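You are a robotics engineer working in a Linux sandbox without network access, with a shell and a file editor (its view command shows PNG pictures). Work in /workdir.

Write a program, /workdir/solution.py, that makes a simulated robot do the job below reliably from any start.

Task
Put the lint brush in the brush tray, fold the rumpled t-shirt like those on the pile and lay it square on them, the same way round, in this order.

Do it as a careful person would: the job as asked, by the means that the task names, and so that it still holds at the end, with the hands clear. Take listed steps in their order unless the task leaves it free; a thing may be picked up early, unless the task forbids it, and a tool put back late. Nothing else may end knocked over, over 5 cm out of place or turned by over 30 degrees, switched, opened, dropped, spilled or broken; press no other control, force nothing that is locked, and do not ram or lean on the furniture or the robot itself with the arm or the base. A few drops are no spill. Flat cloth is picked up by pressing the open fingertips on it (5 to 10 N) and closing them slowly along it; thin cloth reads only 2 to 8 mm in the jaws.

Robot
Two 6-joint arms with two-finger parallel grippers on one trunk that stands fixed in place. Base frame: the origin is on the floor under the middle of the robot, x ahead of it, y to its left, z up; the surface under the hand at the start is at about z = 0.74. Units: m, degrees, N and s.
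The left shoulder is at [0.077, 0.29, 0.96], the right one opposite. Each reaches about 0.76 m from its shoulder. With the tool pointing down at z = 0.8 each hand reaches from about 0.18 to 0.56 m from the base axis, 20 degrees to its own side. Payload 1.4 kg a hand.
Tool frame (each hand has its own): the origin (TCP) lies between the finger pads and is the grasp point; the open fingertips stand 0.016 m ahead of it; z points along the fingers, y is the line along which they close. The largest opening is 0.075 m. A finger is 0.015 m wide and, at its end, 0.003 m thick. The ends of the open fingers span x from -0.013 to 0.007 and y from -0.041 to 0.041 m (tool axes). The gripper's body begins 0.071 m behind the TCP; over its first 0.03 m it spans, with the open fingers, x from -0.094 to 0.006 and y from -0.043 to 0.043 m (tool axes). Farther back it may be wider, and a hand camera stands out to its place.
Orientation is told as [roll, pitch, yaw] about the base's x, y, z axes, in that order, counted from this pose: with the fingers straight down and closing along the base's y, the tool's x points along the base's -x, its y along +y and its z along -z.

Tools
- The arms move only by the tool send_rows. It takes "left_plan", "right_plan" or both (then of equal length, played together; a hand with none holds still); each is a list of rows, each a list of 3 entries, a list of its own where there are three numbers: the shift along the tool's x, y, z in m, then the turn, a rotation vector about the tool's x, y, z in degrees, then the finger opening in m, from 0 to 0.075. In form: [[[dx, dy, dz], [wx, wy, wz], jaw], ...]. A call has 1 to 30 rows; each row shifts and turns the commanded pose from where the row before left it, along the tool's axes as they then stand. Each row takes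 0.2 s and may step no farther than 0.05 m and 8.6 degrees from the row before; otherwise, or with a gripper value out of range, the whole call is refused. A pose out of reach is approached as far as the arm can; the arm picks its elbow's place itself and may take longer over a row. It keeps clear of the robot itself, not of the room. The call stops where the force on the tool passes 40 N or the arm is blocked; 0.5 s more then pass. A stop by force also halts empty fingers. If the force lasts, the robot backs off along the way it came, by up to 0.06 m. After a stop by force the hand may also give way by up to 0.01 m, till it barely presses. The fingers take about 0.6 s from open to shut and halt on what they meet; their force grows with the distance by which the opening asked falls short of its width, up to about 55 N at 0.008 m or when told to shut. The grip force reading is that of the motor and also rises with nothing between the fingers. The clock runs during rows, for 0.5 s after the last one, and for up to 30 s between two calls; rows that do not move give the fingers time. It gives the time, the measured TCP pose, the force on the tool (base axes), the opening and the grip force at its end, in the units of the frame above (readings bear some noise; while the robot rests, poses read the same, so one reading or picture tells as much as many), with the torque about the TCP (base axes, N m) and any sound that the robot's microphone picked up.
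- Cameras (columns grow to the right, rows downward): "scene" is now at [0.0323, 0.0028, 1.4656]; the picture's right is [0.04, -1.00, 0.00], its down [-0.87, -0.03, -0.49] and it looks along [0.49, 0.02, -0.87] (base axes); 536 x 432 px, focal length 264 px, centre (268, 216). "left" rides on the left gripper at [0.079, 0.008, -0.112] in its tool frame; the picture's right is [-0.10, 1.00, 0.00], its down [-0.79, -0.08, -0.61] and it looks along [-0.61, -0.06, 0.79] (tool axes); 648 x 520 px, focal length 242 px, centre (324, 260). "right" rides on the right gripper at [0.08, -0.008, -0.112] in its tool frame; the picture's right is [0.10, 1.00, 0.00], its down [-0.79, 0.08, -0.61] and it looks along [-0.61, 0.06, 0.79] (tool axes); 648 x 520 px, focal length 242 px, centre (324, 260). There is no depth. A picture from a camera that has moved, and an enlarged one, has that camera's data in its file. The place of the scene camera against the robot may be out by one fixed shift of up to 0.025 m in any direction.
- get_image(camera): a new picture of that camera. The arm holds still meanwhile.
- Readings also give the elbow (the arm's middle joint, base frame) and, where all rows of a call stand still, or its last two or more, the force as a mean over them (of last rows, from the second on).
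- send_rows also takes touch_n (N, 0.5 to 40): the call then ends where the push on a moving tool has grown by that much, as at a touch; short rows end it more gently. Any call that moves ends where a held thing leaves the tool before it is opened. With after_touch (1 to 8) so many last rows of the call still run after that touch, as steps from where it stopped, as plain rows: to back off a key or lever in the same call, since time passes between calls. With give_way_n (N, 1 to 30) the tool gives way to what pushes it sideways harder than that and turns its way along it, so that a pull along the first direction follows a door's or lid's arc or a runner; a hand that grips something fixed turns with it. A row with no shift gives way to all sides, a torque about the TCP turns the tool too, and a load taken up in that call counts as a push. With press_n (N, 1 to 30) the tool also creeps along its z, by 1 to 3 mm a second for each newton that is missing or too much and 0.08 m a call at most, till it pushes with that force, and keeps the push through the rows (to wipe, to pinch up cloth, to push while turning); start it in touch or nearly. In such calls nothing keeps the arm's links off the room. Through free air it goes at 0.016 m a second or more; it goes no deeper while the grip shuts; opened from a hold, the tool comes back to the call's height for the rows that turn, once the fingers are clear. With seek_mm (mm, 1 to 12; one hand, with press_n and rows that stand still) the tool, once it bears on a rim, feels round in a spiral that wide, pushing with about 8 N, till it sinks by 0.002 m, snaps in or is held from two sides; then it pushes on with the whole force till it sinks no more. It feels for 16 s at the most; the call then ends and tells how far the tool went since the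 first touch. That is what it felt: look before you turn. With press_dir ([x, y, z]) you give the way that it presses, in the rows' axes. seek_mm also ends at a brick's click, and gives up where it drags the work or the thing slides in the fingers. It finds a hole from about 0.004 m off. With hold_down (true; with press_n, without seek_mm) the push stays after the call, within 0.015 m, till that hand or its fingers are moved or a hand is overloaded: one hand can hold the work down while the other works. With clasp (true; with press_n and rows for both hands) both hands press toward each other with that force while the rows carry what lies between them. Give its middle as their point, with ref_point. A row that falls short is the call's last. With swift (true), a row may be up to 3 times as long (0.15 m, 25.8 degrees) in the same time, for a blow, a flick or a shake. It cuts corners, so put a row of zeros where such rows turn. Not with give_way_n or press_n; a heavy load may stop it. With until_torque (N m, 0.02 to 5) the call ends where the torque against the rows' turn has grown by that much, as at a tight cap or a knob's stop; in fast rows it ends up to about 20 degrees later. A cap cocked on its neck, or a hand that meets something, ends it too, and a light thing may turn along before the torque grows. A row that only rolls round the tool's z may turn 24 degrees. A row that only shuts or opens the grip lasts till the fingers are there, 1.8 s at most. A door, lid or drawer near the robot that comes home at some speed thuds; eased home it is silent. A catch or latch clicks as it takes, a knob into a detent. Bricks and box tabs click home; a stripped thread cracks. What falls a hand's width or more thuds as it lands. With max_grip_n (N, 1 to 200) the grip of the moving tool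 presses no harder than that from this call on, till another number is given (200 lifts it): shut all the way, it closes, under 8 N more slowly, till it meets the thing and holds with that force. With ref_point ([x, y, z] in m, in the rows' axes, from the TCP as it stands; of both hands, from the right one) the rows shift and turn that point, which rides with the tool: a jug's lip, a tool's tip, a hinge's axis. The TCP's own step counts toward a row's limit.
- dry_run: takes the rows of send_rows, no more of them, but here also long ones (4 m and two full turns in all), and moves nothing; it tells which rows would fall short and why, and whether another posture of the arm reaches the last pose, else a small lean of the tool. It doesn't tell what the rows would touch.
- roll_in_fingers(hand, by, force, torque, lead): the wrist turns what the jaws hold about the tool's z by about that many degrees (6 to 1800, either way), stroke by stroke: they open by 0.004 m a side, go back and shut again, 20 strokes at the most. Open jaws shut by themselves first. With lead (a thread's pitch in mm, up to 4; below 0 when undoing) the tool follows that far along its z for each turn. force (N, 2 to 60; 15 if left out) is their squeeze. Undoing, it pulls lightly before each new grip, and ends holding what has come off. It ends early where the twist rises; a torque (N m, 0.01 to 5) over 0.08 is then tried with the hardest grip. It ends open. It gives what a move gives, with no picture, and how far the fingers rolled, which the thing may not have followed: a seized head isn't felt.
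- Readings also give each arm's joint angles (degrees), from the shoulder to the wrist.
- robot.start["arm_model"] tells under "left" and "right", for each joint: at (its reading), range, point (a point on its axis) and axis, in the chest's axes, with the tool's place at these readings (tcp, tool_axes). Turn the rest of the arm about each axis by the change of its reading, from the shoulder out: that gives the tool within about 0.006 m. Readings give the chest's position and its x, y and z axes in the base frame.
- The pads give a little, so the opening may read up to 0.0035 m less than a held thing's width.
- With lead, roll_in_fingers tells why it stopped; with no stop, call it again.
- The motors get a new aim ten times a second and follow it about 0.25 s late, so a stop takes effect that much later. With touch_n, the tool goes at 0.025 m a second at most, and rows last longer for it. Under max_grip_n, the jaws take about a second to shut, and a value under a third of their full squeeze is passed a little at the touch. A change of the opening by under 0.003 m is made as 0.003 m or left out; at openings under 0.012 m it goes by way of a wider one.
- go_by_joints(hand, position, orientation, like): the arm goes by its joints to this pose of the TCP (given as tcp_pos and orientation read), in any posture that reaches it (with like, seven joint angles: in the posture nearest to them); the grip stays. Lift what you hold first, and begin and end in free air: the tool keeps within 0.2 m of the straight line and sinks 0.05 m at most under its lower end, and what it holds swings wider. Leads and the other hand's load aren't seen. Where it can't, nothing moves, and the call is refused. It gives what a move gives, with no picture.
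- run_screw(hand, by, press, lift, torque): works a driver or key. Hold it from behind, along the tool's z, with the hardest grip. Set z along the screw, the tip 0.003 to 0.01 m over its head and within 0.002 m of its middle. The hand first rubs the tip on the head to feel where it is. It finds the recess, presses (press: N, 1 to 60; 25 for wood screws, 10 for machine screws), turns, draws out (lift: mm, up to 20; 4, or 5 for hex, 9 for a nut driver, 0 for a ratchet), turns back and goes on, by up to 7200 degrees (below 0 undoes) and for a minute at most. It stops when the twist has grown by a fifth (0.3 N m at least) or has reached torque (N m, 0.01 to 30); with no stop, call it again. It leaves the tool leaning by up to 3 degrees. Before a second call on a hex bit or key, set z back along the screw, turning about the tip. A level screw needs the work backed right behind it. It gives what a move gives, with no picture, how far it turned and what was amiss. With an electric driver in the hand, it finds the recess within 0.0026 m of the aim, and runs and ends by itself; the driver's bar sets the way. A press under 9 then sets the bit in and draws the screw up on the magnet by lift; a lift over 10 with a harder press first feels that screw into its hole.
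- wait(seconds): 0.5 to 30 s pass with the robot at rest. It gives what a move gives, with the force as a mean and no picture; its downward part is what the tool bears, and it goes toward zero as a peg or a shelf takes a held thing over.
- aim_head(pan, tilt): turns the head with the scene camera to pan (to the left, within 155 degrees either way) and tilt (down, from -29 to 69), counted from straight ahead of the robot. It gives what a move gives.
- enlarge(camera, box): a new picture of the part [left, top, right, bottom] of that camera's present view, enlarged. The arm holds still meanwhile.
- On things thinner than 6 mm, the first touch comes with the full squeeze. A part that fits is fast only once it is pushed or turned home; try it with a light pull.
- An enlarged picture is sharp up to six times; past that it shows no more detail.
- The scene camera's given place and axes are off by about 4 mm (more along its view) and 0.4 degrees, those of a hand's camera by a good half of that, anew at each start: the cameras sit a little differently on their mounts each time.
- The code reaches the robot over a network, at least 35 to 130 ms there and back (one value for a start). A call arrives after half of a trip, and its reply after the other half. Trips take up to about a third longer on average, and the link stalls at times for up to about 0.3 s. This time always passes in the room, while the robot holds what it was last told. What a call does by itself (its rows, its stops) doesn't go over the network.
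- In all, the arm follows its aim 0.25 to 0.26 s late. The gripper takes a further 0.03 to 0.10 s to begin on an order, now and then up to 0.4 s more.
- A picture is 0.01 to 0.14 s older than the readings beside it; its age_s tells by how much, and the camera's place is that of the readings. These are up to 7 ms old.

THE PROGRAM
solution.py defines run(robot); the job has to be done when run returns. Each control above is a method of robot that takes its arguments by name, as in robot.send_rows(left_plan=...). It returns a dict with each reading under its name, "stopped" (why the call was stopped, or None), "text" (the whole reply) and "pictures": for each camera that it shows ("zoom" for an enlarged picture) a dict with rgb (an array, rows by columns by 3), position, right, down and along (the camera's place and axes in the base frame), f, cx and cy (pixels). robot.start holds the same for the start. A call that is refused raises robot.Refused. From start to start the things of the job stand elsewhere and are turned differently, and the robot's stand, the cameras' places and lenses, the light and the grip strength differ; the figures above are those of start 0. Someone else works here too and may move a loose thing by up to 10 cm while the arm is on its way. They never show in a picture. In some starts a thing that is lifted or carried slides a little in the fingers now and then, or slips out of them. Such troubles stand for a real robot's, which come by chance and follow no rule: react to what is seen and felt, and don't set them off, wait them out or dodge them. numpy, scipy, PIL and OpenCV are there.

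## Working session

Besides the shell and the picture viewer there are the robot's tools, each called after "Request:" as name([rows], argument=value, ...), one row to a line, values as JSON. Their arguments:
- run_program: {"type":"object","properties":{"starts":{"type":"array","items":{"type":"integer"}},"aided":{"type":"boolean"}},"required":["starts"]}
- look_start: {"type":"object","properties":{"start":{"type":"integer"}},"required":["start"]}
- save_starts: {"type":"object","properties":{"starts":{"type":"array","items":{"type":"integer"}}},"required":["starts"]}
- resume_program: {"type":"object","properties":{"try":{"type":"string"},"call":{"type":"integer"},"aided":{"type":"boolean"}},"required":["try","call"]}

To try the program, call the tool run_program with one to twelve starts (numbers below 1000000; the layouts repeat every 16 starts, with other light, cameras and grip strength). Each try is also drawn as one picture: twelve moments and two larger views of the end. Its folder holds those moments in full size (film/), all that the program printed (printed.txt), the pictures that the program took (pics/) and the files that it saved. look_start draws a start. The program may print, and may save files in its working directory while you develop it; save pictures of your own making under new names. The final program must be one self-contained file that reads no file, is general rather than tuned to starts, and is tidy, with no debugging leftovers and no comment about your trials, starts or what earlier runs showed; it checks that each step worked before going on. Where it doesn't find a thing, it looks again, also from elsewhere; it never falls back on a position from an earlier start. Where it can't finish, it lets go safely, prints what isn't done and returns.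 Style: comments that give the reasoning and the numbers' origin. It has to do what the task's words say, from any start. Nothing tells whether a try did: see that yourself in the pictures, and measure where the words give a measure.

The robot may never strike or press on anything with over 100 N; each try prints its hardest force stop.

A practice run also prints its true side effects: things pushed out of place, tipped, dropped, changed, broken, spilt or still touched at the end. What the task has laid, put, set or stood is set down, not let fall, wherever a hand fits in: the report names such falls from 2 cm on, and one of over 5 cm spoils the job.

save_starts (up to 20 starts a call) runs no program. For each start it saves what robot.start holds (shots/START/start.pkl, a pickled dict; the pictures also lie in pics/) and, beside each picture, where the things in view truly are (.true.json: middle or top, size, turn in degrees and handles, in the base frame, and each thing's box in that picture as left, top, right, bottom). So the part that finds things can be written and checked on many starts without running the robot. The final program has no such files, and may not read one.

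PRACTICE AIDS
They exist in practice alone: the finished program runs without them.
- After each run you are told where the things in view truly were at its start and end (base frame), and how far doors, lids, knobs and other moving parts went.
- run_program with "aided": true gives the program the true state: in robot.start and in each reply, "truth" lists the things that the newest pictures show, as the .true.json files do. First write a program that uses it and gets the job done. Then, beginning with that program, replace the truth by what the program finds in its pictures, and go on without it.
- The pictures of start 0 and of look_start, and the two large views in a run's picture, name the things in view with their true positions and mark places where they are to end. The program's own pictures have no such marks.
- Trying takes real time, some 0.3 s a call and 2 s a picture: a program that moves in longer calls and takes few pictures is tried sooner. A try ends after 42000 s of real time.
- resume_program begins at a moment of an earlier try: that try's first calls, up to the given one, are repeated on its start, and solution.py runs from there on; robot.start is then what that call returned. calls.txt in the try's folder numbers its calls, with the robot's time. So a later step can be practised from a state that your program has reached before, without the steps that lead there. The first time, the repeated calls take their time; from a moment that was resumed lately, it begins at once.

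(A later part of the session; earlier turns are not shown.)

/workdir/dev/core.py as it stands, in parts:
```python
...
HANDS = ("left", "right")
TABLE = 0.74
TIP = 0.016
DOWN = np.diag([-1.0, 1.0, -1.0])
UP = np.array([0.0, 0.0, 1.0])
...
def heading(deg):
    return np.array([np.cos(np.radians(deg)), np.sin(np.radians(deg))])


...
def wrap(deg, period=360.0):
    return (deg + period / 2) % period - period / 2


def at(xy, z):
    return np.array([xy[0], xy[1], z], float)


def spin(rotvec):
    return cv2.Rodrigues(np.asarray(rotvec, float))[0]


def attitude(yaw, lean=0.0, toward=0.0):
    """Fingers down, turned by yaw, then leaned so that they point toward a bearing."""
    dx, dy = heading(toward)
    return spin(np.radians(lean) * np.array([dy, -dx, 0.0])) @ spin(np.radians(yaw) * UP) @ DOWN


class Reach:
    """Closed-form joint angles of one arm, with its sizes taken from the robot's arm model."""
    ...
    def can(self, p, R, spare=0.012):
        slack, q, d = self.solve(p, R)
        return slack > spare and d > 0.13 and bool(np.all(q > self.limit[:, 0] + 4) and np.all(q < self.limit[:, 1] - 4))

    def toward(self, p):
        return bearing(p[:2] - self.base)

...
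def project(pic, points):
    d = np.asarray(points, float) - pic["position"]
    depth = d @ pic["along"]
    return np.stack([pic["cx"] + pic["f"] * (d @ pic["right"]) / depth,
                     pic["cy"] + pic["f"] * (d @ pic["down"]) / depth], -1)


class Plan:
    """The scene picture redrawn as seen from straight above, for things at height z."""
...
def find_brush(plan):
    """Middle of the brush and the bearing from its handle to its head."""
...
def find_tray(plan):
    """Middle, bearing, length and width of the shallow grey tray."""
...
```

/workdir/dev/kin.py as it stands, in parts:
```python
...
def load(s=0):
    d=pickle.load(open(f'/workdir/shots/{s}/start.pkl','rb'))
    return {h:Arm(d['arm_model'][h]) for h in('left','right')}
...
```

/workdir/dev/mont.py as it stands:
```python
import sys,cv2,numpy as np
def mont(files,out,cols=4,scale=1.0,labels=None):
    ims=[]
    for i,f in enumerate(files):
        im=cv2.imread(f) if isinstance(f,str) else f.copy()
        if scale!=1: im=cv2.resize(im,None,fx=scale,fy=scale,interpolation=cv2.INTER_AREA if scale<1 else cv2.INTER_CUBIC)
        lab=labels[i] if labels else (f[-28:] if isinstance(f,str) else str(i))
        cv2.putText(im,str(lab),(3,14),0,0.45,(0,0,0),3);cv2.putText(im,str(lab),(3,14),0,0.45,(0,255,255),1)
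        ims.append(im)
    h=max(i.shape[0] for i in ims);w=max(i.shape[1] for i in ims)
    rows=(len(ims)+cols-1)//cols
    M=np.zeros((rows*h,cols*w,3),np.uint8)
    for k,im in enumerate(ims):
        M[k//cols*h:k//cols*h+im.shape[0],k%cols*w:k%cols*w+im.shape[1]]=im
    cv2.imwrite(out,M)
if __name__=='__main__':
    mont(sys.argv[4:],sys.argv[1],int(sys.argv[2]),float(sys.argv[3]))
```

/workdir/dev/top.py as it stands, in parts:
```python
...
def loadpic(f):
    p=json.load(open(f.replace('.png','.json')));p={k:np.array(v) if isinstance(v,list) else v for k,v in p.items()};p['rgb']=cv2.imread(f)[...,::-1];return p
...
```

```bash
cd /workdir; cat > dev/motion.py <<'E'
from core import *

OPEN = 0.075
WORK = (0.18, 0.94, -0.66, 0.49)


class Body:
    def __init__(self, robot):
        self.robot = robot
        self.now = robot.start
        self.reach = {h: Reach(robot.start["arm_model"][h], robot.start["chest position"]) for h in HANDS}
        self.aim = {h: self.pose(h) for h in HANDS}
        self.jaw = {h: min(OPEN, self.width(h)) for h in HANDS}

    def pose(self, hand):
        turn = Rotation.from_euler("xyz", self.now[hand + "_orientation"], degrees=True).as_matrix()
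        return np.array(self.now[hand + "_tcp_pos"]), turn @ DOWN

    def width(self, hand):
        return self.now[hand + "_width"]

    def play(self, tracks, **options):
        count = len(next(iter(tracks.values())))
        for first in range(0, count, 30):
            plans = {}
            for hand, track in tracks.items():
                p, R = self.aim[hand]
                rows = []
                for p2, R2, jaw in track[first:first + 30]:
                    turn = Rotation.from_matrix(R.T @ R2).as_rotvec(degrees=True)
                    rows.append([(R.T @ (p2 - p)).tolist(), turn.tolist(), float(np.clip(jaw, 0, OPEN))])
                    p, R = p2, R2
                plans[hand + "_plan"] = rows
            self.now = self.robot.send_rows(**plans, **options)
            short = any("out of reach" in key for key in self.now)
            for hand, track in tracks.items():
                p, R, self.jaw[hand] = track[first:first + 30][-1]
                self.aim[hand] = self.pose(hand) if self.now["stopped"] or short else (p, R)
            if self.now["stopped"] or short:
                return False
        return True

    def tracks(self, ways, step=0.045, turn=8.0, rest=0):
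        """Rows through each hand's waypoints (position, attitude, jaw; None keeps the value)."""
        last = {h: (*self.aim[h], self.jaw[h]) for h in ways}
        tracks = {h: [] for h in ways}
        for k in range(len(next(iter(ways.values())))):
            goal = {h: [old if new is None else new for new, old in zip(ways[h][k], last[h])] for h in ways}
            spins = {h: Rotation.from_matrix(last[h][1].T @ goal[h][1]).as_rotvec() for h in ways}
            size = step[k] if isinstance(step, list) else step
            n = max(max(np.linalg.norm(goal[h][0] - last[h][0]) / size, np.degrees(np.linalg.norm(spins[h])) / turn) for h in ways)
            n = max(1, int(np.ceil(n - 1e-6)))
            for h in ways:
                p, R, jaw = last[h]
                tracks[h] += [(p + (goal[h][0] - p) * s, R @ spin(spins[h] * s), jaw + (goal[h][2] - jaw) * s)
                              for s in np.arange(1, n + 1) / n]
                last[h] = tracks[h][-1]
        return {h: track + track[-1:] * rest for h, track in tracks.items()}

    def go(self, ways, step=0.045, turn=8.0, rest=0, **options):
        ways = {h: way if isinstance(way, list) else [way] for h, way in ways.items()}
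        return self.play(self.tracks(ways, step, turn, rest), **options)

    def jaws(self, hands, openings, **options):
        return self.play({h: [(*self.aim[h], jaw) for jaw in openings] for h in hands}, **options)

    def facing(self, hand, p, yaw, least=0.0, most=90.0):
        """Attitude with this yaw, leaned outward only as far as reaching p needs."""
        reach = self.reach[hand]
        lean = reach.lean(p, yaw, most)
        return attitude(yaw, max(least, most if lean is None else lean), reach.toward(p))

    def spot(self, hand, p, yaw, jaw=None, least=0.0):
        p = np.asarray(p, float)
        return p, self.facing(hand, p, yaw, least), jaw

    def park(self, hands=HANDS):
        homes = {"left": (np.array([0.2, 0.33, 1.02]), attitude(0, 15), OPEN),
                 "right": (np.array([0.18, -0.48, 1.0]), attitude(-50, 10, -50), OPEN)}
        self.go({h: homes[h] for h in hands})

    def picture(self, area=WORK):
        """Enlarged scene picture that just covers an area of the table."""
        corners = [(x, y, TABLE) for x in area[:2] for y in area[2:]]
        uv = project(self.view, corners)
        h, w = self.view["rgb"].shape[:2]
        box = np.r_[np.clip(uv.min(0) - 4, 0, [w, h]), np.clip(uv.max(0) + 4, 0, [w, h])]
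        return self.robot.enlarge(camera="scene", box=[int(v) for v in box])["pictures"]["zoom"]

    def face_table(self):
        self.now = self.robot.aim_head(pan=-3, tilt=57)
        self.view = self.robot.get_image(camera="scene")["pictures"]["scene"]

    def pinch(self, grips, opening=0.04, surface=TABLE, force=6):
        """grips: hand -> (xy, attitude); the hands are already above."""
        ways = {}
        for h, (xy, R) in grips.items():
            tip = at(xy, surface + 0.005 + abs(R[2, 1]) * opening / 2)
            ways[h] = [(tip - TIP * R[:, 2] + 0.02 * UP, R, opening), (tip - TIP * R[:, 2], R, opening)]
        self.go(ways, step=[0.04, 0.012])
        self.jaws(grips, [opening] * 4 + list(np.linspace(opening, 0.014, 4)[1:]) + [0, 0], press_n=force)

    def rise(self, hands, height=0.04):
        """Lift off after pressing; the press has crept the aim along the tool, so read it anew."""
        self.go({h: (self.aim[h][0] - 0.02 * self.aim[h][1][:, 2] + height * UP, None, None) for h in hands}, step=0.025)
        for h in hands:
            p, R = self.aim[h]
            self.aim[h] = (p + R[:, 2] * ((self.pose(h)[0] - p) @ R[:, 2]), R)
E
cat > dev/brush.py <<'E'
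from motion import *

GRIP_BACK = 0.028


def look(body, z=TABLE + 0.005, area=WORK):
    return Plan(body.picture(area), z, area)


def grip_brush(body, hand, middle, yaw, tool_yaw):
    spot = at(middle - GRIP_BACK * heading(yaw), TABLE + TIP + 0.003)
    R = body.facing(hand, spot + 0.04 * UP, tool_yaw)
    spot = spot + 0.5 * 0.05 * abs(R[2, 1]) * UP
    body.go({hand: [body.spot(hand, spot + 0.15 * UP, tool_yaw, 0.06), (spot + 0.04 * UP, R, 0.06), (spot, R, 0.06)]}, step=[0.045, 0.04, 0.015])
    body.jaws([hand], [0, 0], max_grip_n=30)
    return spot, R


def stow_brush(body):
    plan = look(body)
    middle, yaw = find_brush(plan)
    tray = find_tray(plan)
    spot, R = grip_brush(body, "left", middle, yaw, yaw)
    relay, relay_yaw = np.array([0.27, 0.235]), 0.0
    goal = at(relay - GRIP_BACK * heading(relay_yaw), spot[2])
    R2 = spin(np.radians(relay_yaw - yaw) * UP) @ R
    body.go({"left": [(spot + 0.04 * UP, R, None), (goal + 0.04 * UP, R2, None), (goal, R2, None)]}, step=[0.02, 0.04, 0.012])
    body.jaws(["left"], [0.06])
    body.go({"left": [(goal + 0.1 * UP, R2, None), (np.array([0.3, 0.35, 1.04]), attitude(0, 20), OPEN)]})
    middle, yaw = find_brush(look(body))
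    body.go({"right": (np.array([0.3, -0.1, 0.95]), attitude(20), None)})
    spot, R = grip_brush(body, "right", middle, yaw, yaw)
    centre, tray_yaw, _, _ = tray
    best = None
    for head in (tray_yaw, tray_yaw + 180):
        goal = at(centre - GRIP_BACK * heading(head) - [0.012, 0], TABLE + 0.03)
        out = head + 90 if heading(head + 90) @ (centre - body.reach["right"].base) > 0 else head - 90
        for lean in range(0, 56, 2):
            R2 = attitude(head, lean, out)
            if body.reach["right"].can(goal + 0.04 * UP, R2, 0.008):
                if best is None or lean < best[0]:
                    best = lean, goal, R2, head
                break
    lean, goal, R2, head = best
    body.note = best
    body.go({"right": [(spot + 0.1 * UP, body.facing("right", spot + 0.1 * UP, yaw), None), (np.array([0.45, -0.1, 0.9]), attitude(wrap(head) / 2 , 15, 20), None),
                       (goal + [-0.05, 0, 0.09], R2, None), (goal + 0.04 * UP, R2, None)]}, step=[0.025, 0.045, 0.045, 0.03])
    body.robot.get_image(camera="right")
    body.go({"right": (goal - 0.005 * UP, R2, None)}, step=0.01)
    body.robot.get_image(camera="right")
    body.jaws(["right"], [0.045], max_grip_n=200)
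    body.robot.get_image(camera="right")
    body.go({"right": [(goal - 0.05 * R2[:, 2] + 0.02 * UP, R2, None), (goal - 0.12 * R2[:, 2] + 0.05 * UP, R2, None)]}, step=[0.02, 0.045])
    body.park()
E
cat > dev/dbg.py <<'E'
import sys,time,pickle,json,numpy as np
class Spy:
    """logs every call to log.txt"""
    def __init__(s,robot):
        s._r=robot;s.Refused=robot.Refused;s.start=dict(robot.start);s.n=0;s.t0=time.time();s.truth=robot.start.get('truth')
        s.f=open('log.txt','w',buffering=1)
        if 'arm_model' not in s.start: s.start['arm_model']=pickle.load(open('/workdir/shots/0/start.pkl','rb'))['arm_model']
        s.body=None
    def log(s,*a): print(*a,file=s.f)
    def shirt(s):
        for t in s.truth or []:
            if t['name']=='cleanroom t-shirt': return t
    def __getattr__(s,name):
        fn=getattr(s._r,name)
        def call(**kw):
            r=fn(**kw);s.n+=1
            if r.get('truth'): s.truth=r['truth']
            o={k:(len(v) if 'plan' in k else v) for k,v in kw.items()}
            s.log(f'#{s.n} {name} {o} t={r.get("clock")} real={time.time()-s.t0:.0f}',*(['STOP',r['stopped']] if r.get('stopped') else []),*[f'!!{k}: {v}' for k,v in r.items() if 'reach' in k or 'sound' in k or 'short' in k])
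            if name=='send_rows':
                for h in('left','right'):
                    if h+'_plan' in kw: s.log('     ',h[0],r[h+'_tcp_pos'],r[h+'_orientation'],'F',r[h+'_wrist_force'],'w',r[h+'_width'],'g',r[h+'_gripper_force'])
            if name in('enlarge','get_image') and kw['camera']=='scene' and r.get('truth') and s.shirt():
                t=s.shirt();s.log('      shirt',t.get('own_corners'),'neck',t.get('neck'),'open',t.get('lies_open'),'top',t.get('top_z'),{k:v for k,v in t.items() if k not in('own_corners','neck','lies_open','top_z','corners','box','name','centre')})
            return r
        return call
def which(robot):
    import os
    return int(os.getcwd().split('start')[-1].split('_')[0])
def state(body,tag):
    pickle.dump(dict(aim=body.aim,jaw=body.jaw,view=body.view,n=body.robot.n),open(f'state_{tag}.pkl','wb'));body.robot.log('== state',tag,'after call',body.robot.n)
def restore(body,path):
    d=pickle.load(open(path,'rb'));body.aim=d['aim'];body.jaw=d['jaw'];body.view=d['view']
E
cat > solution.py <<'E'
import sys;sys.path.insert(0,'/workdir/dev')
from brush import *
import dbg
def run(robot):
    robot=dbg.Spy(robot)
    b=Body(robot);b.park();b.face_table()
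    stow_brush(b);robot.log(b.note)
    look(b)
E
```

```text
(no output)
```

Request:
run_program(starts=[0,4,5], aided=true)

```text
start 0: the program crashed; ended at 25 s after 13 calls; force stops 0; side effects: none; picture: runs/006_start0/film.png
truly, at the start (base frame, m): lint brush middle [0.439, 0.333, 0.752], turned -24.0 degrees; brush tray top [0.726, -0.392, 0.744], turned -59.0 degrees; cleanroom t-shirt middle [0.451, -0.041, 0.754], its own corners (two of the hem, then the upper outer ends) [[0.212, 0.164, 0.742], [0.201, -0.19, 0.764], [0.577, -0.237, 0.743], [0.594, 0.231, 0.747]], the middle of its top edge [0.597, -0.049, 0.77], 44% lying open; folded cleanroom t-shirt middle [0.367, -0.396, 0.769], turned -89.0 degrees; folded cleanroom t-shirt middle [0.385, -0.403, 0.749], turned -91.0 degrees
truly, at the end (base frame, m): lint brush middle [0.279, 0.245, 0.752], turned -3.0 degrees; brush tray top [0.726, -0.392, 0.744], turned -59.0 degrees; cleanroom t-shirt middle [0.451, -0.041, 0.754], its own corners (two of the hem, then the upper outer ends) [[0.212, 0.164, 0.742], [0.201, -0.19, 0.764], [0.577, -0.237, 0.743], [0.594, 0.231, 0.747]], the middle of its top edge [0.597, -0.049, 0.77], 44% lying open
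Traceback (most recent call last):
  File "solution.py", line 7, in run
    stow_brush(b);robot.log(b.note)
    ~~~~~~~~~~^^^
  File "/workdir/dev/brush.py", line 44, in stow_brush
    lean, goal, R2, head = best
    ^^^^^^^^^^^^^^^^^^^^
TypeError: cannot unpack non-iterable NoneType object

start 4: the program ran to its end; ended at 36 s after 22 calls; force stops 0; side effects: none; picture: runs/006_start4/film.png
truly, at the start (base frame, m): lint brush middle [0.328, 0.245, 0.752], turned -20.0 degrees; cleanroom t-shirt middle [0.451, -0.041, 0.754], its own corners (two of the hem, then the upper outer ends) [[0.212, 0.164, 0.742], [0.201, -0.19, 0.764], [0.577, -0.237, 0.743], [0.594, 0.231, 0.747]], the middle of its top edge [0.597, -0.049, 0.77], 44% lying open; folded cleanroom t-shirt middle [0.367, -0.396, 0.769], turned -89.0 degrees; folded cleanroom t-shirt middle [0.385, -0.403, 0.749], turned -91.0 degrees
truly, at the end (base frame, m): lint brush middle [0.74, -0.362, 0.756], turned 80.0 degrees; brush tray top [0.726, -0.344, 0.744], turned -104.0 degrees; cleanroom t-shirt middle [0.451, -0.041, 0.754], its own corners (two of the hem, then the upper outer ends) [[0.212, 0.164, 0.742], [0.201, -0.19, 0.764], [0.577, -0.237, 0.743], [0.594, 0.231, 0.747]], the middle of its top edge [0.597, -0.049, 0.77], 44% lying open; folded cleanroom t-shirt middle [0.367, -0.396, 0.769], turned -89.0 degrees; folded cleanroom t-shirt middle [0.385, -0.403, 0.749], turned -91.0 degrees

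start 5: the program ran to its end; ended at 37 s after 22 calls; force stops 0; side effects: none; picture: runs/006_start5/film.png
truly, at the start (base frame, m): lint brush middle [0.399, 0.276, 0.752], turned 18.0 degrees; cleanroom t-shirt middle [0.451, -0.041, 0.754], its own corners (two of the hem, then the upper outer ends) [[0.212, 0.164, 0.742], [0.201, -0.19, 0.764], [0.577, -0.237, 0.743], [0.594, 0.231, 0.747]], the middle of its top edge [0.597, -0.049, 0.77], 44% lying open; folded cleanroom t-shirt middle [0.367, -0.396, 0.769], turned -89.0 degrees; folded cleanroom t-shirt middle [0.385, -0.403, 0.749], turned -91.0 degrees
truly, at the end (base frame, m): lint brush middle [0.252, 0.243, 0.752], turned 2.0 degrees; brush tray top [0.752, -0.31, 0.744], turned -79.0 degrees; cleanroom t-shirt middle [0.451, -0.041, 0.754], its own corners (two of the hem, then the upper outer ends) [[0.212, 0.164, 0.742], [0.201, -0.19, 0.764], [0.577, -0.237, 0.743], [0.594, 0.231, 0.747]], the middle of its top edge [0.597, -0.049, 0.77], 44% lying open; folded cleanroom t-shirt middle [0.367, -0.396, 0.769], turned -89.0 degrees; folded cleanroom t-shirt middle [0.385, -0.403, 0.749], turned -91.0 degrees
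```

```bash
cd /workdir; tail -n 28 runs/006_start4/log.txt | cut -c1-170; echo; sed -n 20,34p runs/006_start5/log.txt | cut -c1-250; python3 dev/mont.py view/a.png 4 .7 $(ls runs/006_start4/pics/*.png | tail -n 4) runs/006_start5/film/0[4-7]*
```

```text
      l [0.3002, 0.3483, 1.0385] [0.2, -20.0, 0.4] F [-4.1, -2.2, -6.0] w 0.075 g 0.0
#10 enlarge {'camera': 'scene', 'box': [95, 134, 479, 321]} t=None real=10
      shirt [[0.212, 0.164, 0.742], [0.201, -0.19, 0.764], [0.577, -0.237, 0.743], [0.594, 0.231, 0.747]] neck [0.597, -0.049, 0.77] open 0.44 top 0.792 {}
#11 send_rows {'right_plan': 9} t=16.5 real=11
      r [0.2999, -0.1022, 0.9512] [-0.3, -0.5, 19.4] F [-6.0, -5.7, -4.0] w 0.075 g 0.0
#12 send_rows {'right_plan': 14} t=19.9 real=13 !!right hand out of reach, approached as far as the arm can: row 14 (row 14: the arm would meet the robot's body; short by
      r [0.2445, 0.2413, 0.7774] [16.2, -4.3, -3.3] F [-5.9, -14.3, 1.4] w 0.06 g 0.0
#13 send_rows {'right_plan': 2, 'max_grip_n': 30} t=21.8 real=14
      r [0.2445, 0.2411, 0.776] [16.1, -4.1, -3.3] F [-3.4, -6.7, 1.1] w 0.0336 g 28.6
#14 send_rows {'right_plan': 25} t=27.4 real=18
      r [0.7224, -0.3834, 0.8108] [-39.8, 1.0, 76.4] F [-18.6, 0.1, 1.4] w 0.0336 g 29.2
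#15 get_image {'camera': 'right'} t=None real=19
#16 send_rows {'right_plan': 5} t=29.0 real=20
      r [0.7357, -0.3854, 0.7958] [-43.5, 0.3, 76.4] F [2.6, 0.5, 3.0] w 0.0336 g 28.0
#17 get_image {'camera': 'right'} t=None real=21
#18 send_rows {'right_plan': 1, 'max_grip_n': 200} t=30.5 real=22 !!right hand out of reach, approached as far as the arm can: row 1 (row 1: the arm is stretched; short b
      r [0.7357, -0.385, 0.795] [-43.6, 0.4, 76.3] F [6.1, -0.1, -0.3] w 0.0444 g 0.1
#19 get_image {'camera': 'right'} t=None real=22
#20 send_rows {'right_plan': 6} t=32.3 real=23
      r [0.6454, -0.3663, 0.8784] [-40.3, -0.1, 77.4] F [9.8, -0.6, -1.2] w 0.0444 g 0.1
#21 send_rows {'left_plan': 16, 'right_plan': 16} t=36.1 real=25
      l [0.2044, 0.3305, 1.0218] [-0.1, -15.9, -0.2] F [1.2, 0.6, 2.4] w 0.075 g 0.2
      r [0.1691, -0.4817, 0.9657] [-0.4, -9.3, -49.7] F [0.1, 3.0, -4.3] w 0.0735 g 0.1
(40, array([ 0.72732979, -0.38199133,  0.77      ]), array([[-2.24859583e-01, -7.46426947e-01,  6.26326576e-01],
       [-9.74391178e-01,  1.72252434e-01, -1.44536954e-01],
       [ 1.06298671e-17, -6.42787610e-01, -7.66044443e-01]]), 77.00537872314453)
#22 enlarge {'camera': 'scene', 'box': [95, 134, 479, 321]} t=None real=26
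      shirt [[0.212, 0.164, 0.742], [0.201, -0.19, 0.764], [0.577, -0.237, 0.743], [0.594, 0.231, 0.747]] neck [0.597, -0.049, 0.77] open 0.44 top 0.792 {}

      shirt [[0.212, 0.164, 0.742], [0.201, -0.19, 0.764], [0.577, -0.237, 0.743], [0.594, 0.231, 0.747]] neck [0.597, -0.049, 0.77] open 0.44 top 0.792 {}
#11 send_rows {'right_plan': 9} t=16.1 real=11
      r [0.2993, -0.0996, 0.9466] [-0.1, -0.4, 19.2] F [-4.5, -4.8, -3.6] w 0.075 g 0.1
#12 send_rows {'right_plan': 14} t=19.4 real=13 !!right hand out of reach, approached as far as the arm can: row 14 (row 14: the arm would meet the robot's body; short by 0.006 m and 0.0 degrees)
      r [0.2374, 0.2444, 0.7902] [16.8, -5.3, -0.1] F [1.1, -2.0, 4.6] w 0.0591 g 0.1
#13 send_rows {'right_plan': 2, 'max_grip_n': 30} t=22.5 real=15
      r [0.2377, 0.2434, 0.782] [16.4, -5.4, -0.2] F [-2.6, -7.3, 1.3] w 0.0 g 33.4
#14 send_rows {'right_plan': 25} t=28.1 real=18
      r [0.7758, -0.3613, 0.8148] [-52.2, 1.6, 100.4] F [-16.0, 1.7, 2.7] w 0.0 g 33.4
#15 get_image {'camera': 'right'} t=None real=18
#16 send_rows {'right_plan': 5} t=29.7 real=19
      r [0.7727, -0.3619, 0.767] [-51.3, 1.4, 100.5] F [-12.1, 0.9, 3.8] w 0.0 g 33.5
#17 get_image {'camera': 'right'} t=None real=19
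#18 send_rows {'right_plan': 1, 'max_grip_n': 200} t=30.7 real=20
      r [0.777, -0.3613, 0.7742] [-52.8, 1.5, 100.9] F [-4.6, 0.2, 2.5] w 0.0454 g 0.1
```

View /workdir/view/a.png

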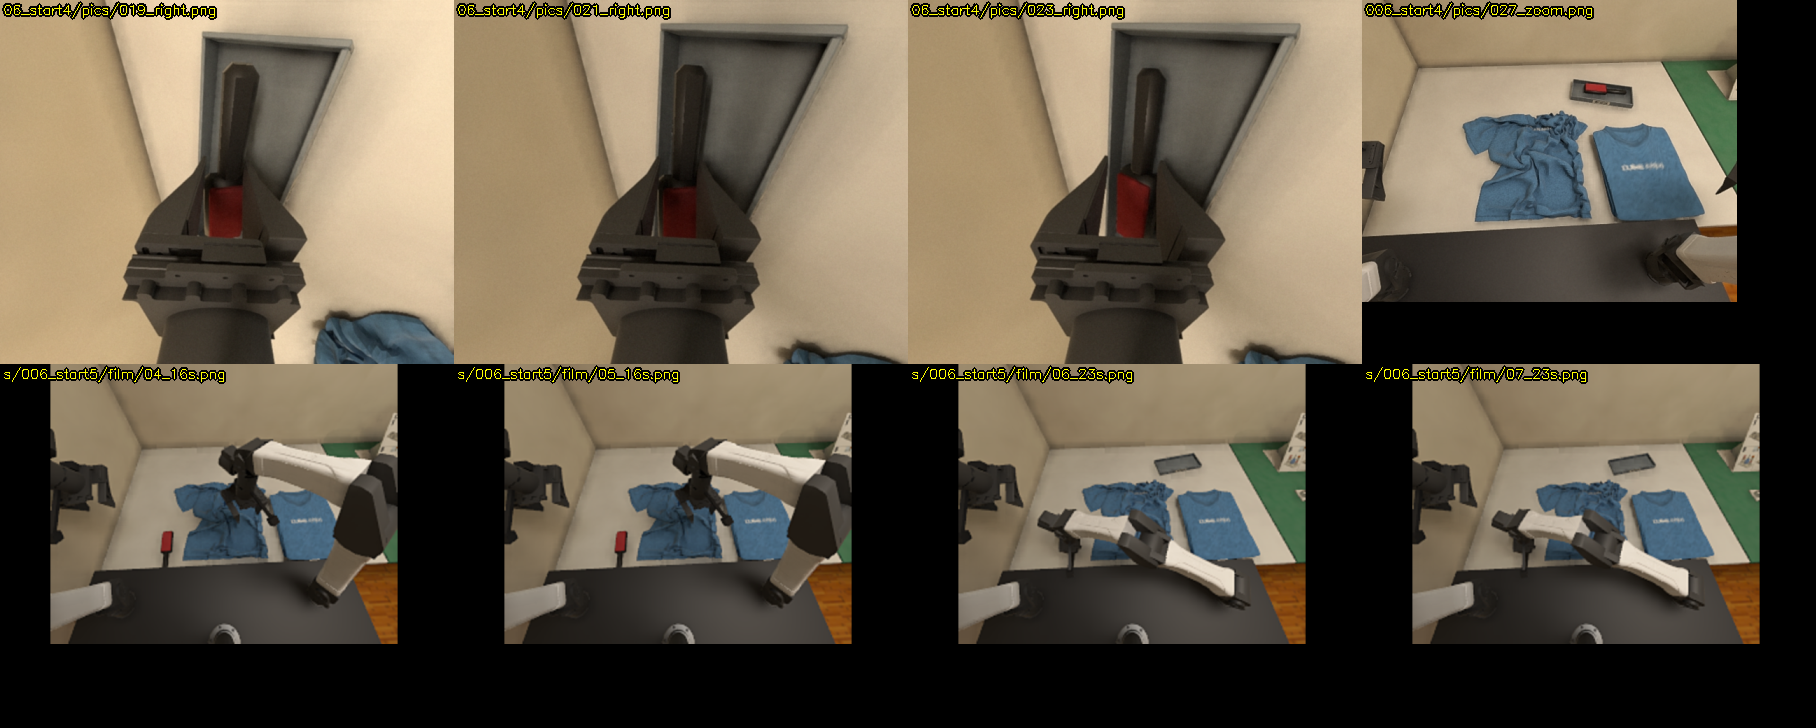

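```bash
cd /workdir; python3 - <<'E'
s=open('dev/brush.py').read()
s=s.replace("relay, relay_yaw = np.array([0.27, 0.235]), 0.0","relay, relay_yaw = np.array([0.305, 0.215]), -5.0")
s=s.replace("GRIP_BACK = 0.028","GRIP_BACK = 0.034")
s=s.replace(" - [0.012, 0], TABLE + 0.03)"," - [0.006, 0], TABLE + 0.03)")
open('dev/brush.py','w').write(s)
s=open('dev/motion.py').read()
s=s.replace('''        return self.robot.enlarge(camera="scene", box=[int(v) for v in box])["pictures"]["zoom"]''','''        pic = self.robot.enlarge(camera="scene", box=[int(v) for v in box])["pictures"]["zoom"]
        return dict(pic, position=pic["position"] + np.array([0.004, 0.001, -0.013]))''')
open('dev/motion.py','w').write(s)
E
cat > solution.py <<'E'
import sys;sys.path.insert(0,'/workdir/dev')
from brush import *
import dbg
A=np.array
def run(robot):
    v=dbg.which(robot);robot=dbg.Spy(robot)
    b=Body(robot);b.park();b.face_table()
    stow_brush(b);look(b);dbg.state(b,'brush')
    if v in(0,1,2,3):
        # left hand at the shoulder end, right at the hem corner
        L={0:(.585,.215),1:(.60,.10),2:(.585,.215),3:(.605,.05)}[v];H={0:(.226,.148),1:(.226,.148),2:(.226,.148),3:(.226,.08)}[v]
        D={0:.55,1:.56,2:.55,3:.57}[v]
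        pl=at(L,.80);Rl=b.facing('left',pl,0)
        b.go({'left':[(at(L,.86),b.facing('left',at(L,.86),0),.04),(pl,Rl,.04)]})
        robot.get_image(camera='left')
        b.pinch({'left':(L,Rl)});b.rise(['left'])
        b.go({'left':b.spot('left',[.56,.33,.86],30,least=20),'right':b.spot('right',[.26,.05,.88],90,.04)})
        pr=at(H,.80);Rr=b.facing('right',pr,90)
        b.go({'right':(pr,Rr,.04)});robot.get_image(camera='right')
        b.pinch({'right':(H,Rr)});b.rise(['right'])
        top=1.36 if v!=2 else 1.25
        b.go({'left':[(A([.52,.35,1.0]),attitude(0,40),None),(A([.52,.35,1.15]),attitude(0,60),None),(A([.52,.35,top]),attitude(0,90),None)],
              'right':[(A([.38,-.05,1.0]),attitude(90,40,20),None),(A([.52,.35-D,1.15]),attitude(90,60),None),(A([.52,.35-D,top]),attitude(90,90),None)]},step=.04,rest=2)
        robot.get_image(camera='scene')
        way=[(.68,1.2,80),(.62,1.1,60),(.45,.93,30),(.3,.80,5),(.23,.775,0)]
        b.go({'left':[(A([x,.35,z]),attitude(0,l),None) for x,z,l in way],'right':[(A([x,.35-D,z]),attitude(90,l),None) for x,z,l in way]},step=.035)
    else:
        Hl,Hr=(.226,.148),(.218,-.178)
        b.go({'left':[b.spot('left',[.26,.15,.9],-90,.04),b.spot('left',at(Hl,.8),-90,.04)],'right':[b.spot('right',[.26,-.175,.9],90,.04),b.spot('right',at(Hr,.8),90,.04)]})
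        b.pinch({'left':(Hl,attitude(-90)),'right':(Hr,attitude(90))});b.rise(HANDS)
        way=[(.35,.95,0),(.42,1.15,60),(.46,1.4,90)]+([(.6,1.3,85),(.70,1.12,80),(.55,1.12,60),(.3,.85,10),(.23,.775,0)] if v==4 else [(.25,1.4,90),(.3,1.3,90),(.5,1.08,60),(.68,.85,55),(.68,.8,50)])
        b.go({'left':[(A([x,.28,z]),attitude(-90,l),None) for x,z,l in way],'right':[(A([x,-.14,z]),attitude(90,l),None) for x,z,l in way]},step=.04)
    b.jaws(HANDS,[.03])
    b.go({h:(b.aim[h][0]+[0,0,.1],None,None) for h in HANDS})
    b.park();look(b);dbg.state(b,'flat')
E
```

```text
(no output)
```

Request:
run_program(starts=[0,1,2,3,4,5], aided=true)

```text
start 0: the program crashed; ended at 24 s after 13 calls; force stops 0; side effects: lint brush is still touched; picture: runs/007_start0/film.png
truly, at the start (base frame, m): lint brush middle [0.439, 0.333, 0.752], turned -24.0 degrees; brush tray top [0.726, -0.392, 0.744], turned -59.0 degrees; cleanroom t-shirt middle [0.451, -0.041, 0.754], its own corners (two of the hem, then the upper outer ends) [[0.212, 0.164, 0.742], [0.201, -0.19, 0.764], [0.577, -0.237, 0.743], [0.594, 0.231, 0.747]], the middle of its top edge [0.597, -0.049, 0.77], 44% lying open; folded cleanroom t-shirt middle [0.367, -0.396, 0.769], turned -89.0 degrees; folded cleanroom t-shirt middle [0.385, -0.403, 0.749], turned -91.0 degrees
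truly, at the end (base frame, m): lint brush middle [0.317, 0.224, 0.753], turned -8.0 degrees; brush tray top [0.726, -0.392, 0.744], turned -59.0 degrees; cleanroom t-shirt middle [0.451, -0.041, 0.754], its own corners (two of the hem, then the upper outer ends) [[0.212, 0.164, 0.742], [0.201, -0.19, 0.764], [0.577, -0.237, 0.743], [0.594, 0.231, 0.747]], the middle of its top edge [0.597, -0.049, 0.77], 44% lying open
Traceback (most recent call last):
  File "solution.py", line 8, in run
    stow_brush(b);look(b);dbg.state(b,'brush')
    ~~~~~~~~~~^^^
  File "/workdir/dev/brush.py", line 44, in stow_brush
    lean, goal, R2, head = best
    ^^^^^^^^^^^^^^^^^^^^
TypeError: cannot unpack non-iterable NoneType object

start 1: the program ran to its end; ended at 81 s after 40 calls; force stops 0; side effects: none; picture: runs/007_start1/film.png
truly, at the start (base frame, m): lint brush middle [0.401, 0.337, 0.752], turned -8.0 degrees; brush tray top [0.686, -0.323, 0.744], turned -90.0 degrees; cleanroom t-shirt middle [0.451, -0.041, 0.754], its own corners (two of the hem, then the upper outer ends) [[0.212, 0.164, 0.742], [0.201, -0.19, 0.764], [0.577, -0.237, 0.743], [0.594, 0.231, 0.747]], the middle of its top edge [0.597, -0.049, 0.77], 44% lying open; folded cleanroom t-shirt middle [0.367, -0.396, 0.769], turned -89.0 degrees; folded cleanroom t-shirt middle [0.385, -0.403, 0.749], turned -91.0 degrees
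truly, at the end (base frame, m): lint brush middle [0.699, -0.314, 0.756], turned -91.0 degrees; brush tray top [0.686, -0.323, 0.744], turned -90.0 degrees; cleanroom t-shirt middle [0.413, 0.125, 0.745], its own corners (two of the hem, then the upper outer ends) [[0.184, -0.163, 0.742], [0.629, -0.226, 0.742], [0.574, 0.29, 0.741], [0.315, 0.287, 0.742]], the middle of its top edge [0.404, 0.406, 0.754], 79% lying open; folded cleanroom t-shirt middle [0.367, -0.396, 0.769], turned -89.0 degrees; folded cleanroom t-shirt middle [0.385, -0.403, 0.749], turned -91.0 degrees

start 2: the program ran to its end; ended at 84 s after 40 calls; force stops 0; side effects: none; picture: runs/007_start2/film.png
truly, at the start (base frame, m): lint brush middle [0.332, 0.304, 0.752], turned -35.0 degrees; brush tray top [0.738, -0.373, 0.744], turned -80.0 degrees; cleanroom t-shirt middle [0.451, -0.041, 0.754], its own corners (two of the hem, then the upper outer ends) [[0.212, 0.164, 0.742], [0.201, -0.19, 0.764], [0.577, -0.237, 0.743], [0.594, 0.231, 0.747]], the middle of its top edge [0.597, -0.049, 0.77], 44% lying open; folded cleanroom t-shirt middle [0.367, -0.396, 0.769], turned -89.0 degrees; folded cleanroom t-shirt middle [0.385, -0.403, 0.749], turned -91.0 degrees
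truly, at the end (base frame, m): lint brush middle [0.734, -0.386, 0.756], turned 100.0 degrees; brush tray top [0.737, -0.373, 0.744], turned -81.0 degrees; cleanroom t-shirt middle [0.445, 0.076, 0.747], its own corners (two of the hem, then the upper outer ends) [[0.205, -0.172, 0.741], [0.587, -0.235, 0.742], [0.652, 0.081, 0.744], [0.22, 0.344, 0.767]], the middle of its top edge [0.54, 0.344, 0.742], 71% lying open; folded cleanroom t-shirt middle [0.367, -0.396, 0.769], turned -89.0 degrees; folded cleanroom t-shirt middle [0.385, -0.403, 0.749], turned -91.0 degrees

start 3: the program ran to its end; ended at 87 s after 40 calls; force stops 0; side effects: none; picture: runs/007_start3/film.png
truly, at the start (base frame, m): lint brush middle [0.41, 0.292, 0.752], turned 5.0 degrees; cleanroom t-shirt middle [0.451, -0.041, 0.754], its own corners (two of the hem, then the upper outer ends) [[0.212, 0.164, 0.742], [0.201, -0.19, 0.764], [0.577, -0.237, 0.743], [0.594, 0.231, 0.747]], the middle of its top edge [0.597, -0.049, 0.77], 44% lying open; folded cleanroom t-shirt middle [0.367, -0.396, 0.769], turned -89.0 degrees; folded cleanroom t-shirt middle [0.385, -0.403, 0.749], turned -91.0 degrees
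truly, at the end (base frame, m): lint brush middle [0.69, -0.357, 0.756], turned -83.0 degrees; brush tray top [0.685, -0.365, 0.744], turned -86.0 degrees; cleanroom t-shirt middle [0.39, 0.086, 0.748], its own corners (two of the hem, then the upper outer ends) [[0.188, -0.202, 0.742], [0.559, -0.27, 0.753], [0.682, 0.256, 0.748], [0.337, 0.267, 0.741]], the middle of its top edge [0.351, 0.364, 0.742], 72% lying open; folded cleanroom t-shirt middle [0.367, -0.396, 0.769], turned -89.0 degrees; folded cleanroom t-shirt middle [0.385, -0.403, 0.749], turned -91.0 degrees

start 4: the program ran to its end; ended at 65 s after 32 calls; force stops 0; side effects: none; picture: runs/007_start4/film.png
truly, at the start (base frame, m): lint brush middle [0.328, 0.245, 0.752], turned -20.0 degrees; cleanroom t-shirt middle [0.451, -0.041, 0.754], its own corners (two of the hem, then the upper outer ends) [[0.212, 0.164, 0.742], [0.201, -0.19, 0.764], [0.577, -0.237, 0.743], [0.594, 0.231, 0.747]], the middle of its top edge [0.597, -0.049, 0.77], 44% lying open; folded cleanroom t-shirt middle [0.367, -0.396, 0.769], turned -89.0 degrees; folded cleanroom t-shirt middle [0.385, -0.403, 0.749], turned -91.0 degrees
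truly, at the end (base frame, m): lint brush middle [0.741, -0.34, 0.756], turned -100.0 degrees; brush tray top [0.734, -0.345, 0.744], turned -102.0 degrees; cleanroom t-shirt middle [0.513, 0.044, 0.752], its own corners (two of the hem, then the upper outer ends) [[0.216, 0.274, 0.742], [0.233, -0.151, 0.741], [0.599, -0.159, 0.748], [0.673, 0.285, 0.741]], the middle of its top edge [0.482, 0.025, 0.742], 59% lying open; folded cleanroom t-shirt middle [0.367, -0.396, 0.769], turned -89.0 degrees; folded cleanroom t-shirt middle [0.385, -0.403, 0.749], turned -91.0 degrees

start 5: the program ran to its end; ended at 58 s after 31 calls; force stops 0; side effects: none; picture: runs/007_start5/film.png
truly, at the start (base frame, m): lint brush middle [0.399, 0.276, 0.752], turned 18.0 degrees; cleanroom t-shirt middle [0.451, -0.041, 0.754], its own corners (two of the hem, then the upper outer ends) [[0.212, 0.164, 0.742], [0.201, -0.19, 0.764], [0.577, -0.237, 0.743], [0.594, 0.231, 0.747]], the middle of its top edge [0.597, -0.049, 0.77], 44% lying open; folded cleanroom t-shirt middle [0.367, -0.396, 0.769], turned -89.0 degrees; folded cleanroom t-shirt middle [0.385, -0.403, 0.749], turned -91.0 degrees
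truly, at the end (base frame, m): lint brush middle [0.781, -0.323, 0.765], turned 101.0 degrees; brush tray top [0.753, -0.31, 0.744], turned -79.0 degrees; cleanroom t-shirt middle [0.28, 0.035, 0.76], its own corners (two of the hem, then the upper outer ends) [[0.206, 0.273, 0.742], [0.199, -0.131, 0.75], [0.287, -0.16, 0.741], [0.295, 0.277, 0.741]], the middle of its top edge [0.301, 0.004, 0.742], 27% lying open
```

```bash
cd /workdir; cat > dev/v.py <<'E'
"""v.py out cols res file... : top views for scene pictures"""
import sys,glob
from top import *
from mont import mont
fs=sys.argv[4:];ims=[]
for f in fs:
    p=loadpic(f)
    if 'zoom' in f or 'scene' in f: p['position']=p['position']+[.004,.001,-.013]
    ims.append(top(p,res=float(sys.argv[3]),xr=(.14,.9),yr=(-.62,.52)))
mont(ims,sys.argv[1],int(sys.argv[2]),1,[f.replace('runs/','').replace('/pics','') for f in fs])
E
last(){ ls $1/pics/*zoom.png | tail -n 1; }
python3 dev/v.py view/a.png 2 .0016 $(for s in 1 2 3 4; do last runs/007_start$s; done); grep -h -n '!!\|STOP' runs/007_start[1-5]/log.txt | cut -c1-260; sed -n '/state brush/,$p' runs/007_start1/log.txt | cut -c1-150
```

```text
50:#25 send_rows {'left_plan': 9, 'right_plan': 9, 'press_n': 6} t=45.5 real=64 STOP stopped in row 7 (right hand): the held thing left the tool; the commanded pose is now the measured one
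56:#27 send_rows {'left_plan': 30, 'right_plan': 30} t=54.4 real=139 STOP stopped in row 29 (left hand): the arm was blocked (forearm on something outside); the commanded pose is now the measured one
62:#29 send_rows {'left_plan': 3, 'right_plan': 3} t=56.5 real=157 !!left hand out of reach, approached as far as the arm can: row 3 (row 3: the arm can't take that pose from this posture; short by 0.02 m and 0.0 degrees) !!right hand out of reach, approached 
65:#30 send_rows {'left_plan': 19, 'right_plan': 19} t=57.9 real=165 !!right hand out of reach, approached as far as the arm can: row 2 (row 2: the arm can't take that pose from this posture; short by 0.024 m and 6.0 degrees)
== state brush after call 22
#23 send_rows {'left_plan': 13} t=39.5 real=27
      l [0.5975, 0.1016, 0.8049] [-8.8, -22.5, 1.4] F [-15.2, 6.1, -0.5] w 0.0396 g 0.0
#24 get_image {'camera': 'left'} t=None real=27
#25 send_rows {'left_plan': 3} t=40.8 real=31
      l [0.598, 0.102, 0.7764] [-9.2, -23.5, 1.6] F [7.4, -2.8, 1.4] w 0.0396 g 0.0
#26 send_rows {'left_plan': 9, 'press_n': 6} t=47.1 real=77
      l [0.6334, 0.0864, 0.7577] [-11.2, -27.3, 2.5] F [3.6, -1.2, 6.3] w 0.0042 g 30.0
#27 send_rows {'left_plan': 3} t=48.3 real=85
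      l [0.6065, 0.0961, 0.7662] [-9.1, -22.3, 1.6] F [16.6, -5.1, -3.7] w 0.0042 g 29.5
#28 send_rows {'left_plan': 18, 'right_plan': 18} t=52.5 real=119
      l [0.556, 0.3263, 0.8571] [-8.9, -17.0, 30.3] F [1.8, -0.4, -2.0] w 0.0042 g 29.1
      r [0.2625, 0.0475, 0.8843] [-0.4, -0.6, 89.5] F [-5.4, -10.2, -2.2] w 0.04 g 0.1
#29 send_rows {'right_plan': 3} t=53.7 real=130
      r [0.2288, 0.1466, 0.8048] [-0.8, -2.1, 90.0] F [-4.7, -15.0, 0.2] w 0.04 g 0.0
#30 get_image {'camera': 'right'} t=None real=131
#31 send_rows {'right_plan': 3} t=54.9 real=142
      r [0.2285, 0.1503, 0.7723] [-0.9, -2.5, 90.1] F [1.2, 0.4, 1.6] w 0.04 g 0.1
#32 send_rows {'right_plan': 9, 'press_n': 6} t=62.5 real=207
      r [0.227, 0.1516, 0.7625] [-0.9, -2.8, 90.2] F [-3.4, -8.2, 8.6] w 0.0037 g 12.9
#33 send_rows {'right_plan': 3} t=63.6 real=216
      r [0.2253, 0.1428, 0.7786] [0.0, -0.3, 90.1] F [-1.2, -3.4, -2.2] w 0.0037 g 12.6
#34 send_rows {'left_plan': 24, 'right_plan': 24} t=69.0 real=257
      l [0.5174, 0.3341, 1.3576] [-26.5, -87.8, 23.1] F [-3.9, -3.3, -7.1] w 0.004 g 29.0
      r [0.5221, -0.1951, 1.3587] [-87.6, 0.3, 94.2] F [-3.3, 0.0, -7.0] w 0.0035 g 12.1
#35 get_image {'camera': 'scene'} t=None real=258
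      shirt [[0.548, -0.163, 1.323], [0.554, -0.234, 0.931], [0.596, 0.284, 0.849], [0.524, 0.316, 1.254]] neck [0.601, 0.353, 1.212] open 0.13 top 1.
#36 send_rows {'left_plan': 27, 'right_plan': 27} t=75.0 real=308
      l [0.2318, 0.3368, 0.7821] [-4.0, -0.4, 0.9] F [5.1, -2.8, -0.6] w 0.004 g 29.0
      r [0.2399, -0.1943, 0.7895] [-1.2, -4.0, 90.9] F [4.4, 4.5, -2.8] w 0.0035 g 11.8
#37 send_rows {'left_plan': 1, 'right_plan': 1} t=76.0 real=315
      l [0.2292, 0.3483, 0.782] [-0.6, 0.3, 0.4] F [3.8, 0.0, -0.4] w 0.0299 g 0.0
      r [0.2326, -0.2057, 0.7892] [-0.1, -1.3, 90.4] F [1.4, 0.9, -0.1] w 0.0295 g 0.1
#38 send_rows {'left_plan': 3, 'right_plan': 3} t=77.1 real=321
      l [0.225, 0.3481, 0.8777] [-0.6, 0.3, 0.1] F [-0.9, -1.8, -2.9] w 0.0299 g 0.0
      r [0.2258, -0.2103, 0.8843] [1.1, -0.3, 90.0] F [-0.1, -1.1, -3.0] w 0.0295 g 0.0
#39 send_rows {'left_plan': 18, 'right_plan': 18} t=81.3 real=323
      l [0.1976, 0.3314, 1.0253] [0.2, -14.7, -0.3] F [-0.7, 0.4, -2.7] w 0.0726 g 0.1
      r [0.1792, -0.4789, 1.0116] [-0.4, -10.2, -49.3] F [-1.2, 4.2, -5.1] w 0.0726 g 0.1
#40 enlarge {'camera': 'scene', 'box': [58, 116, 525, 343]} t=None real=323
      shirt [[0.184, -0.163, 0.742], [0.629, -0.226, 0.742], [0.574, 0.29, 0.741], [0.315, 0.287, 0.742]] neck [0.404, 0.406, 0.754] open 0.79 top 0.7
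== state flat after call 40
```

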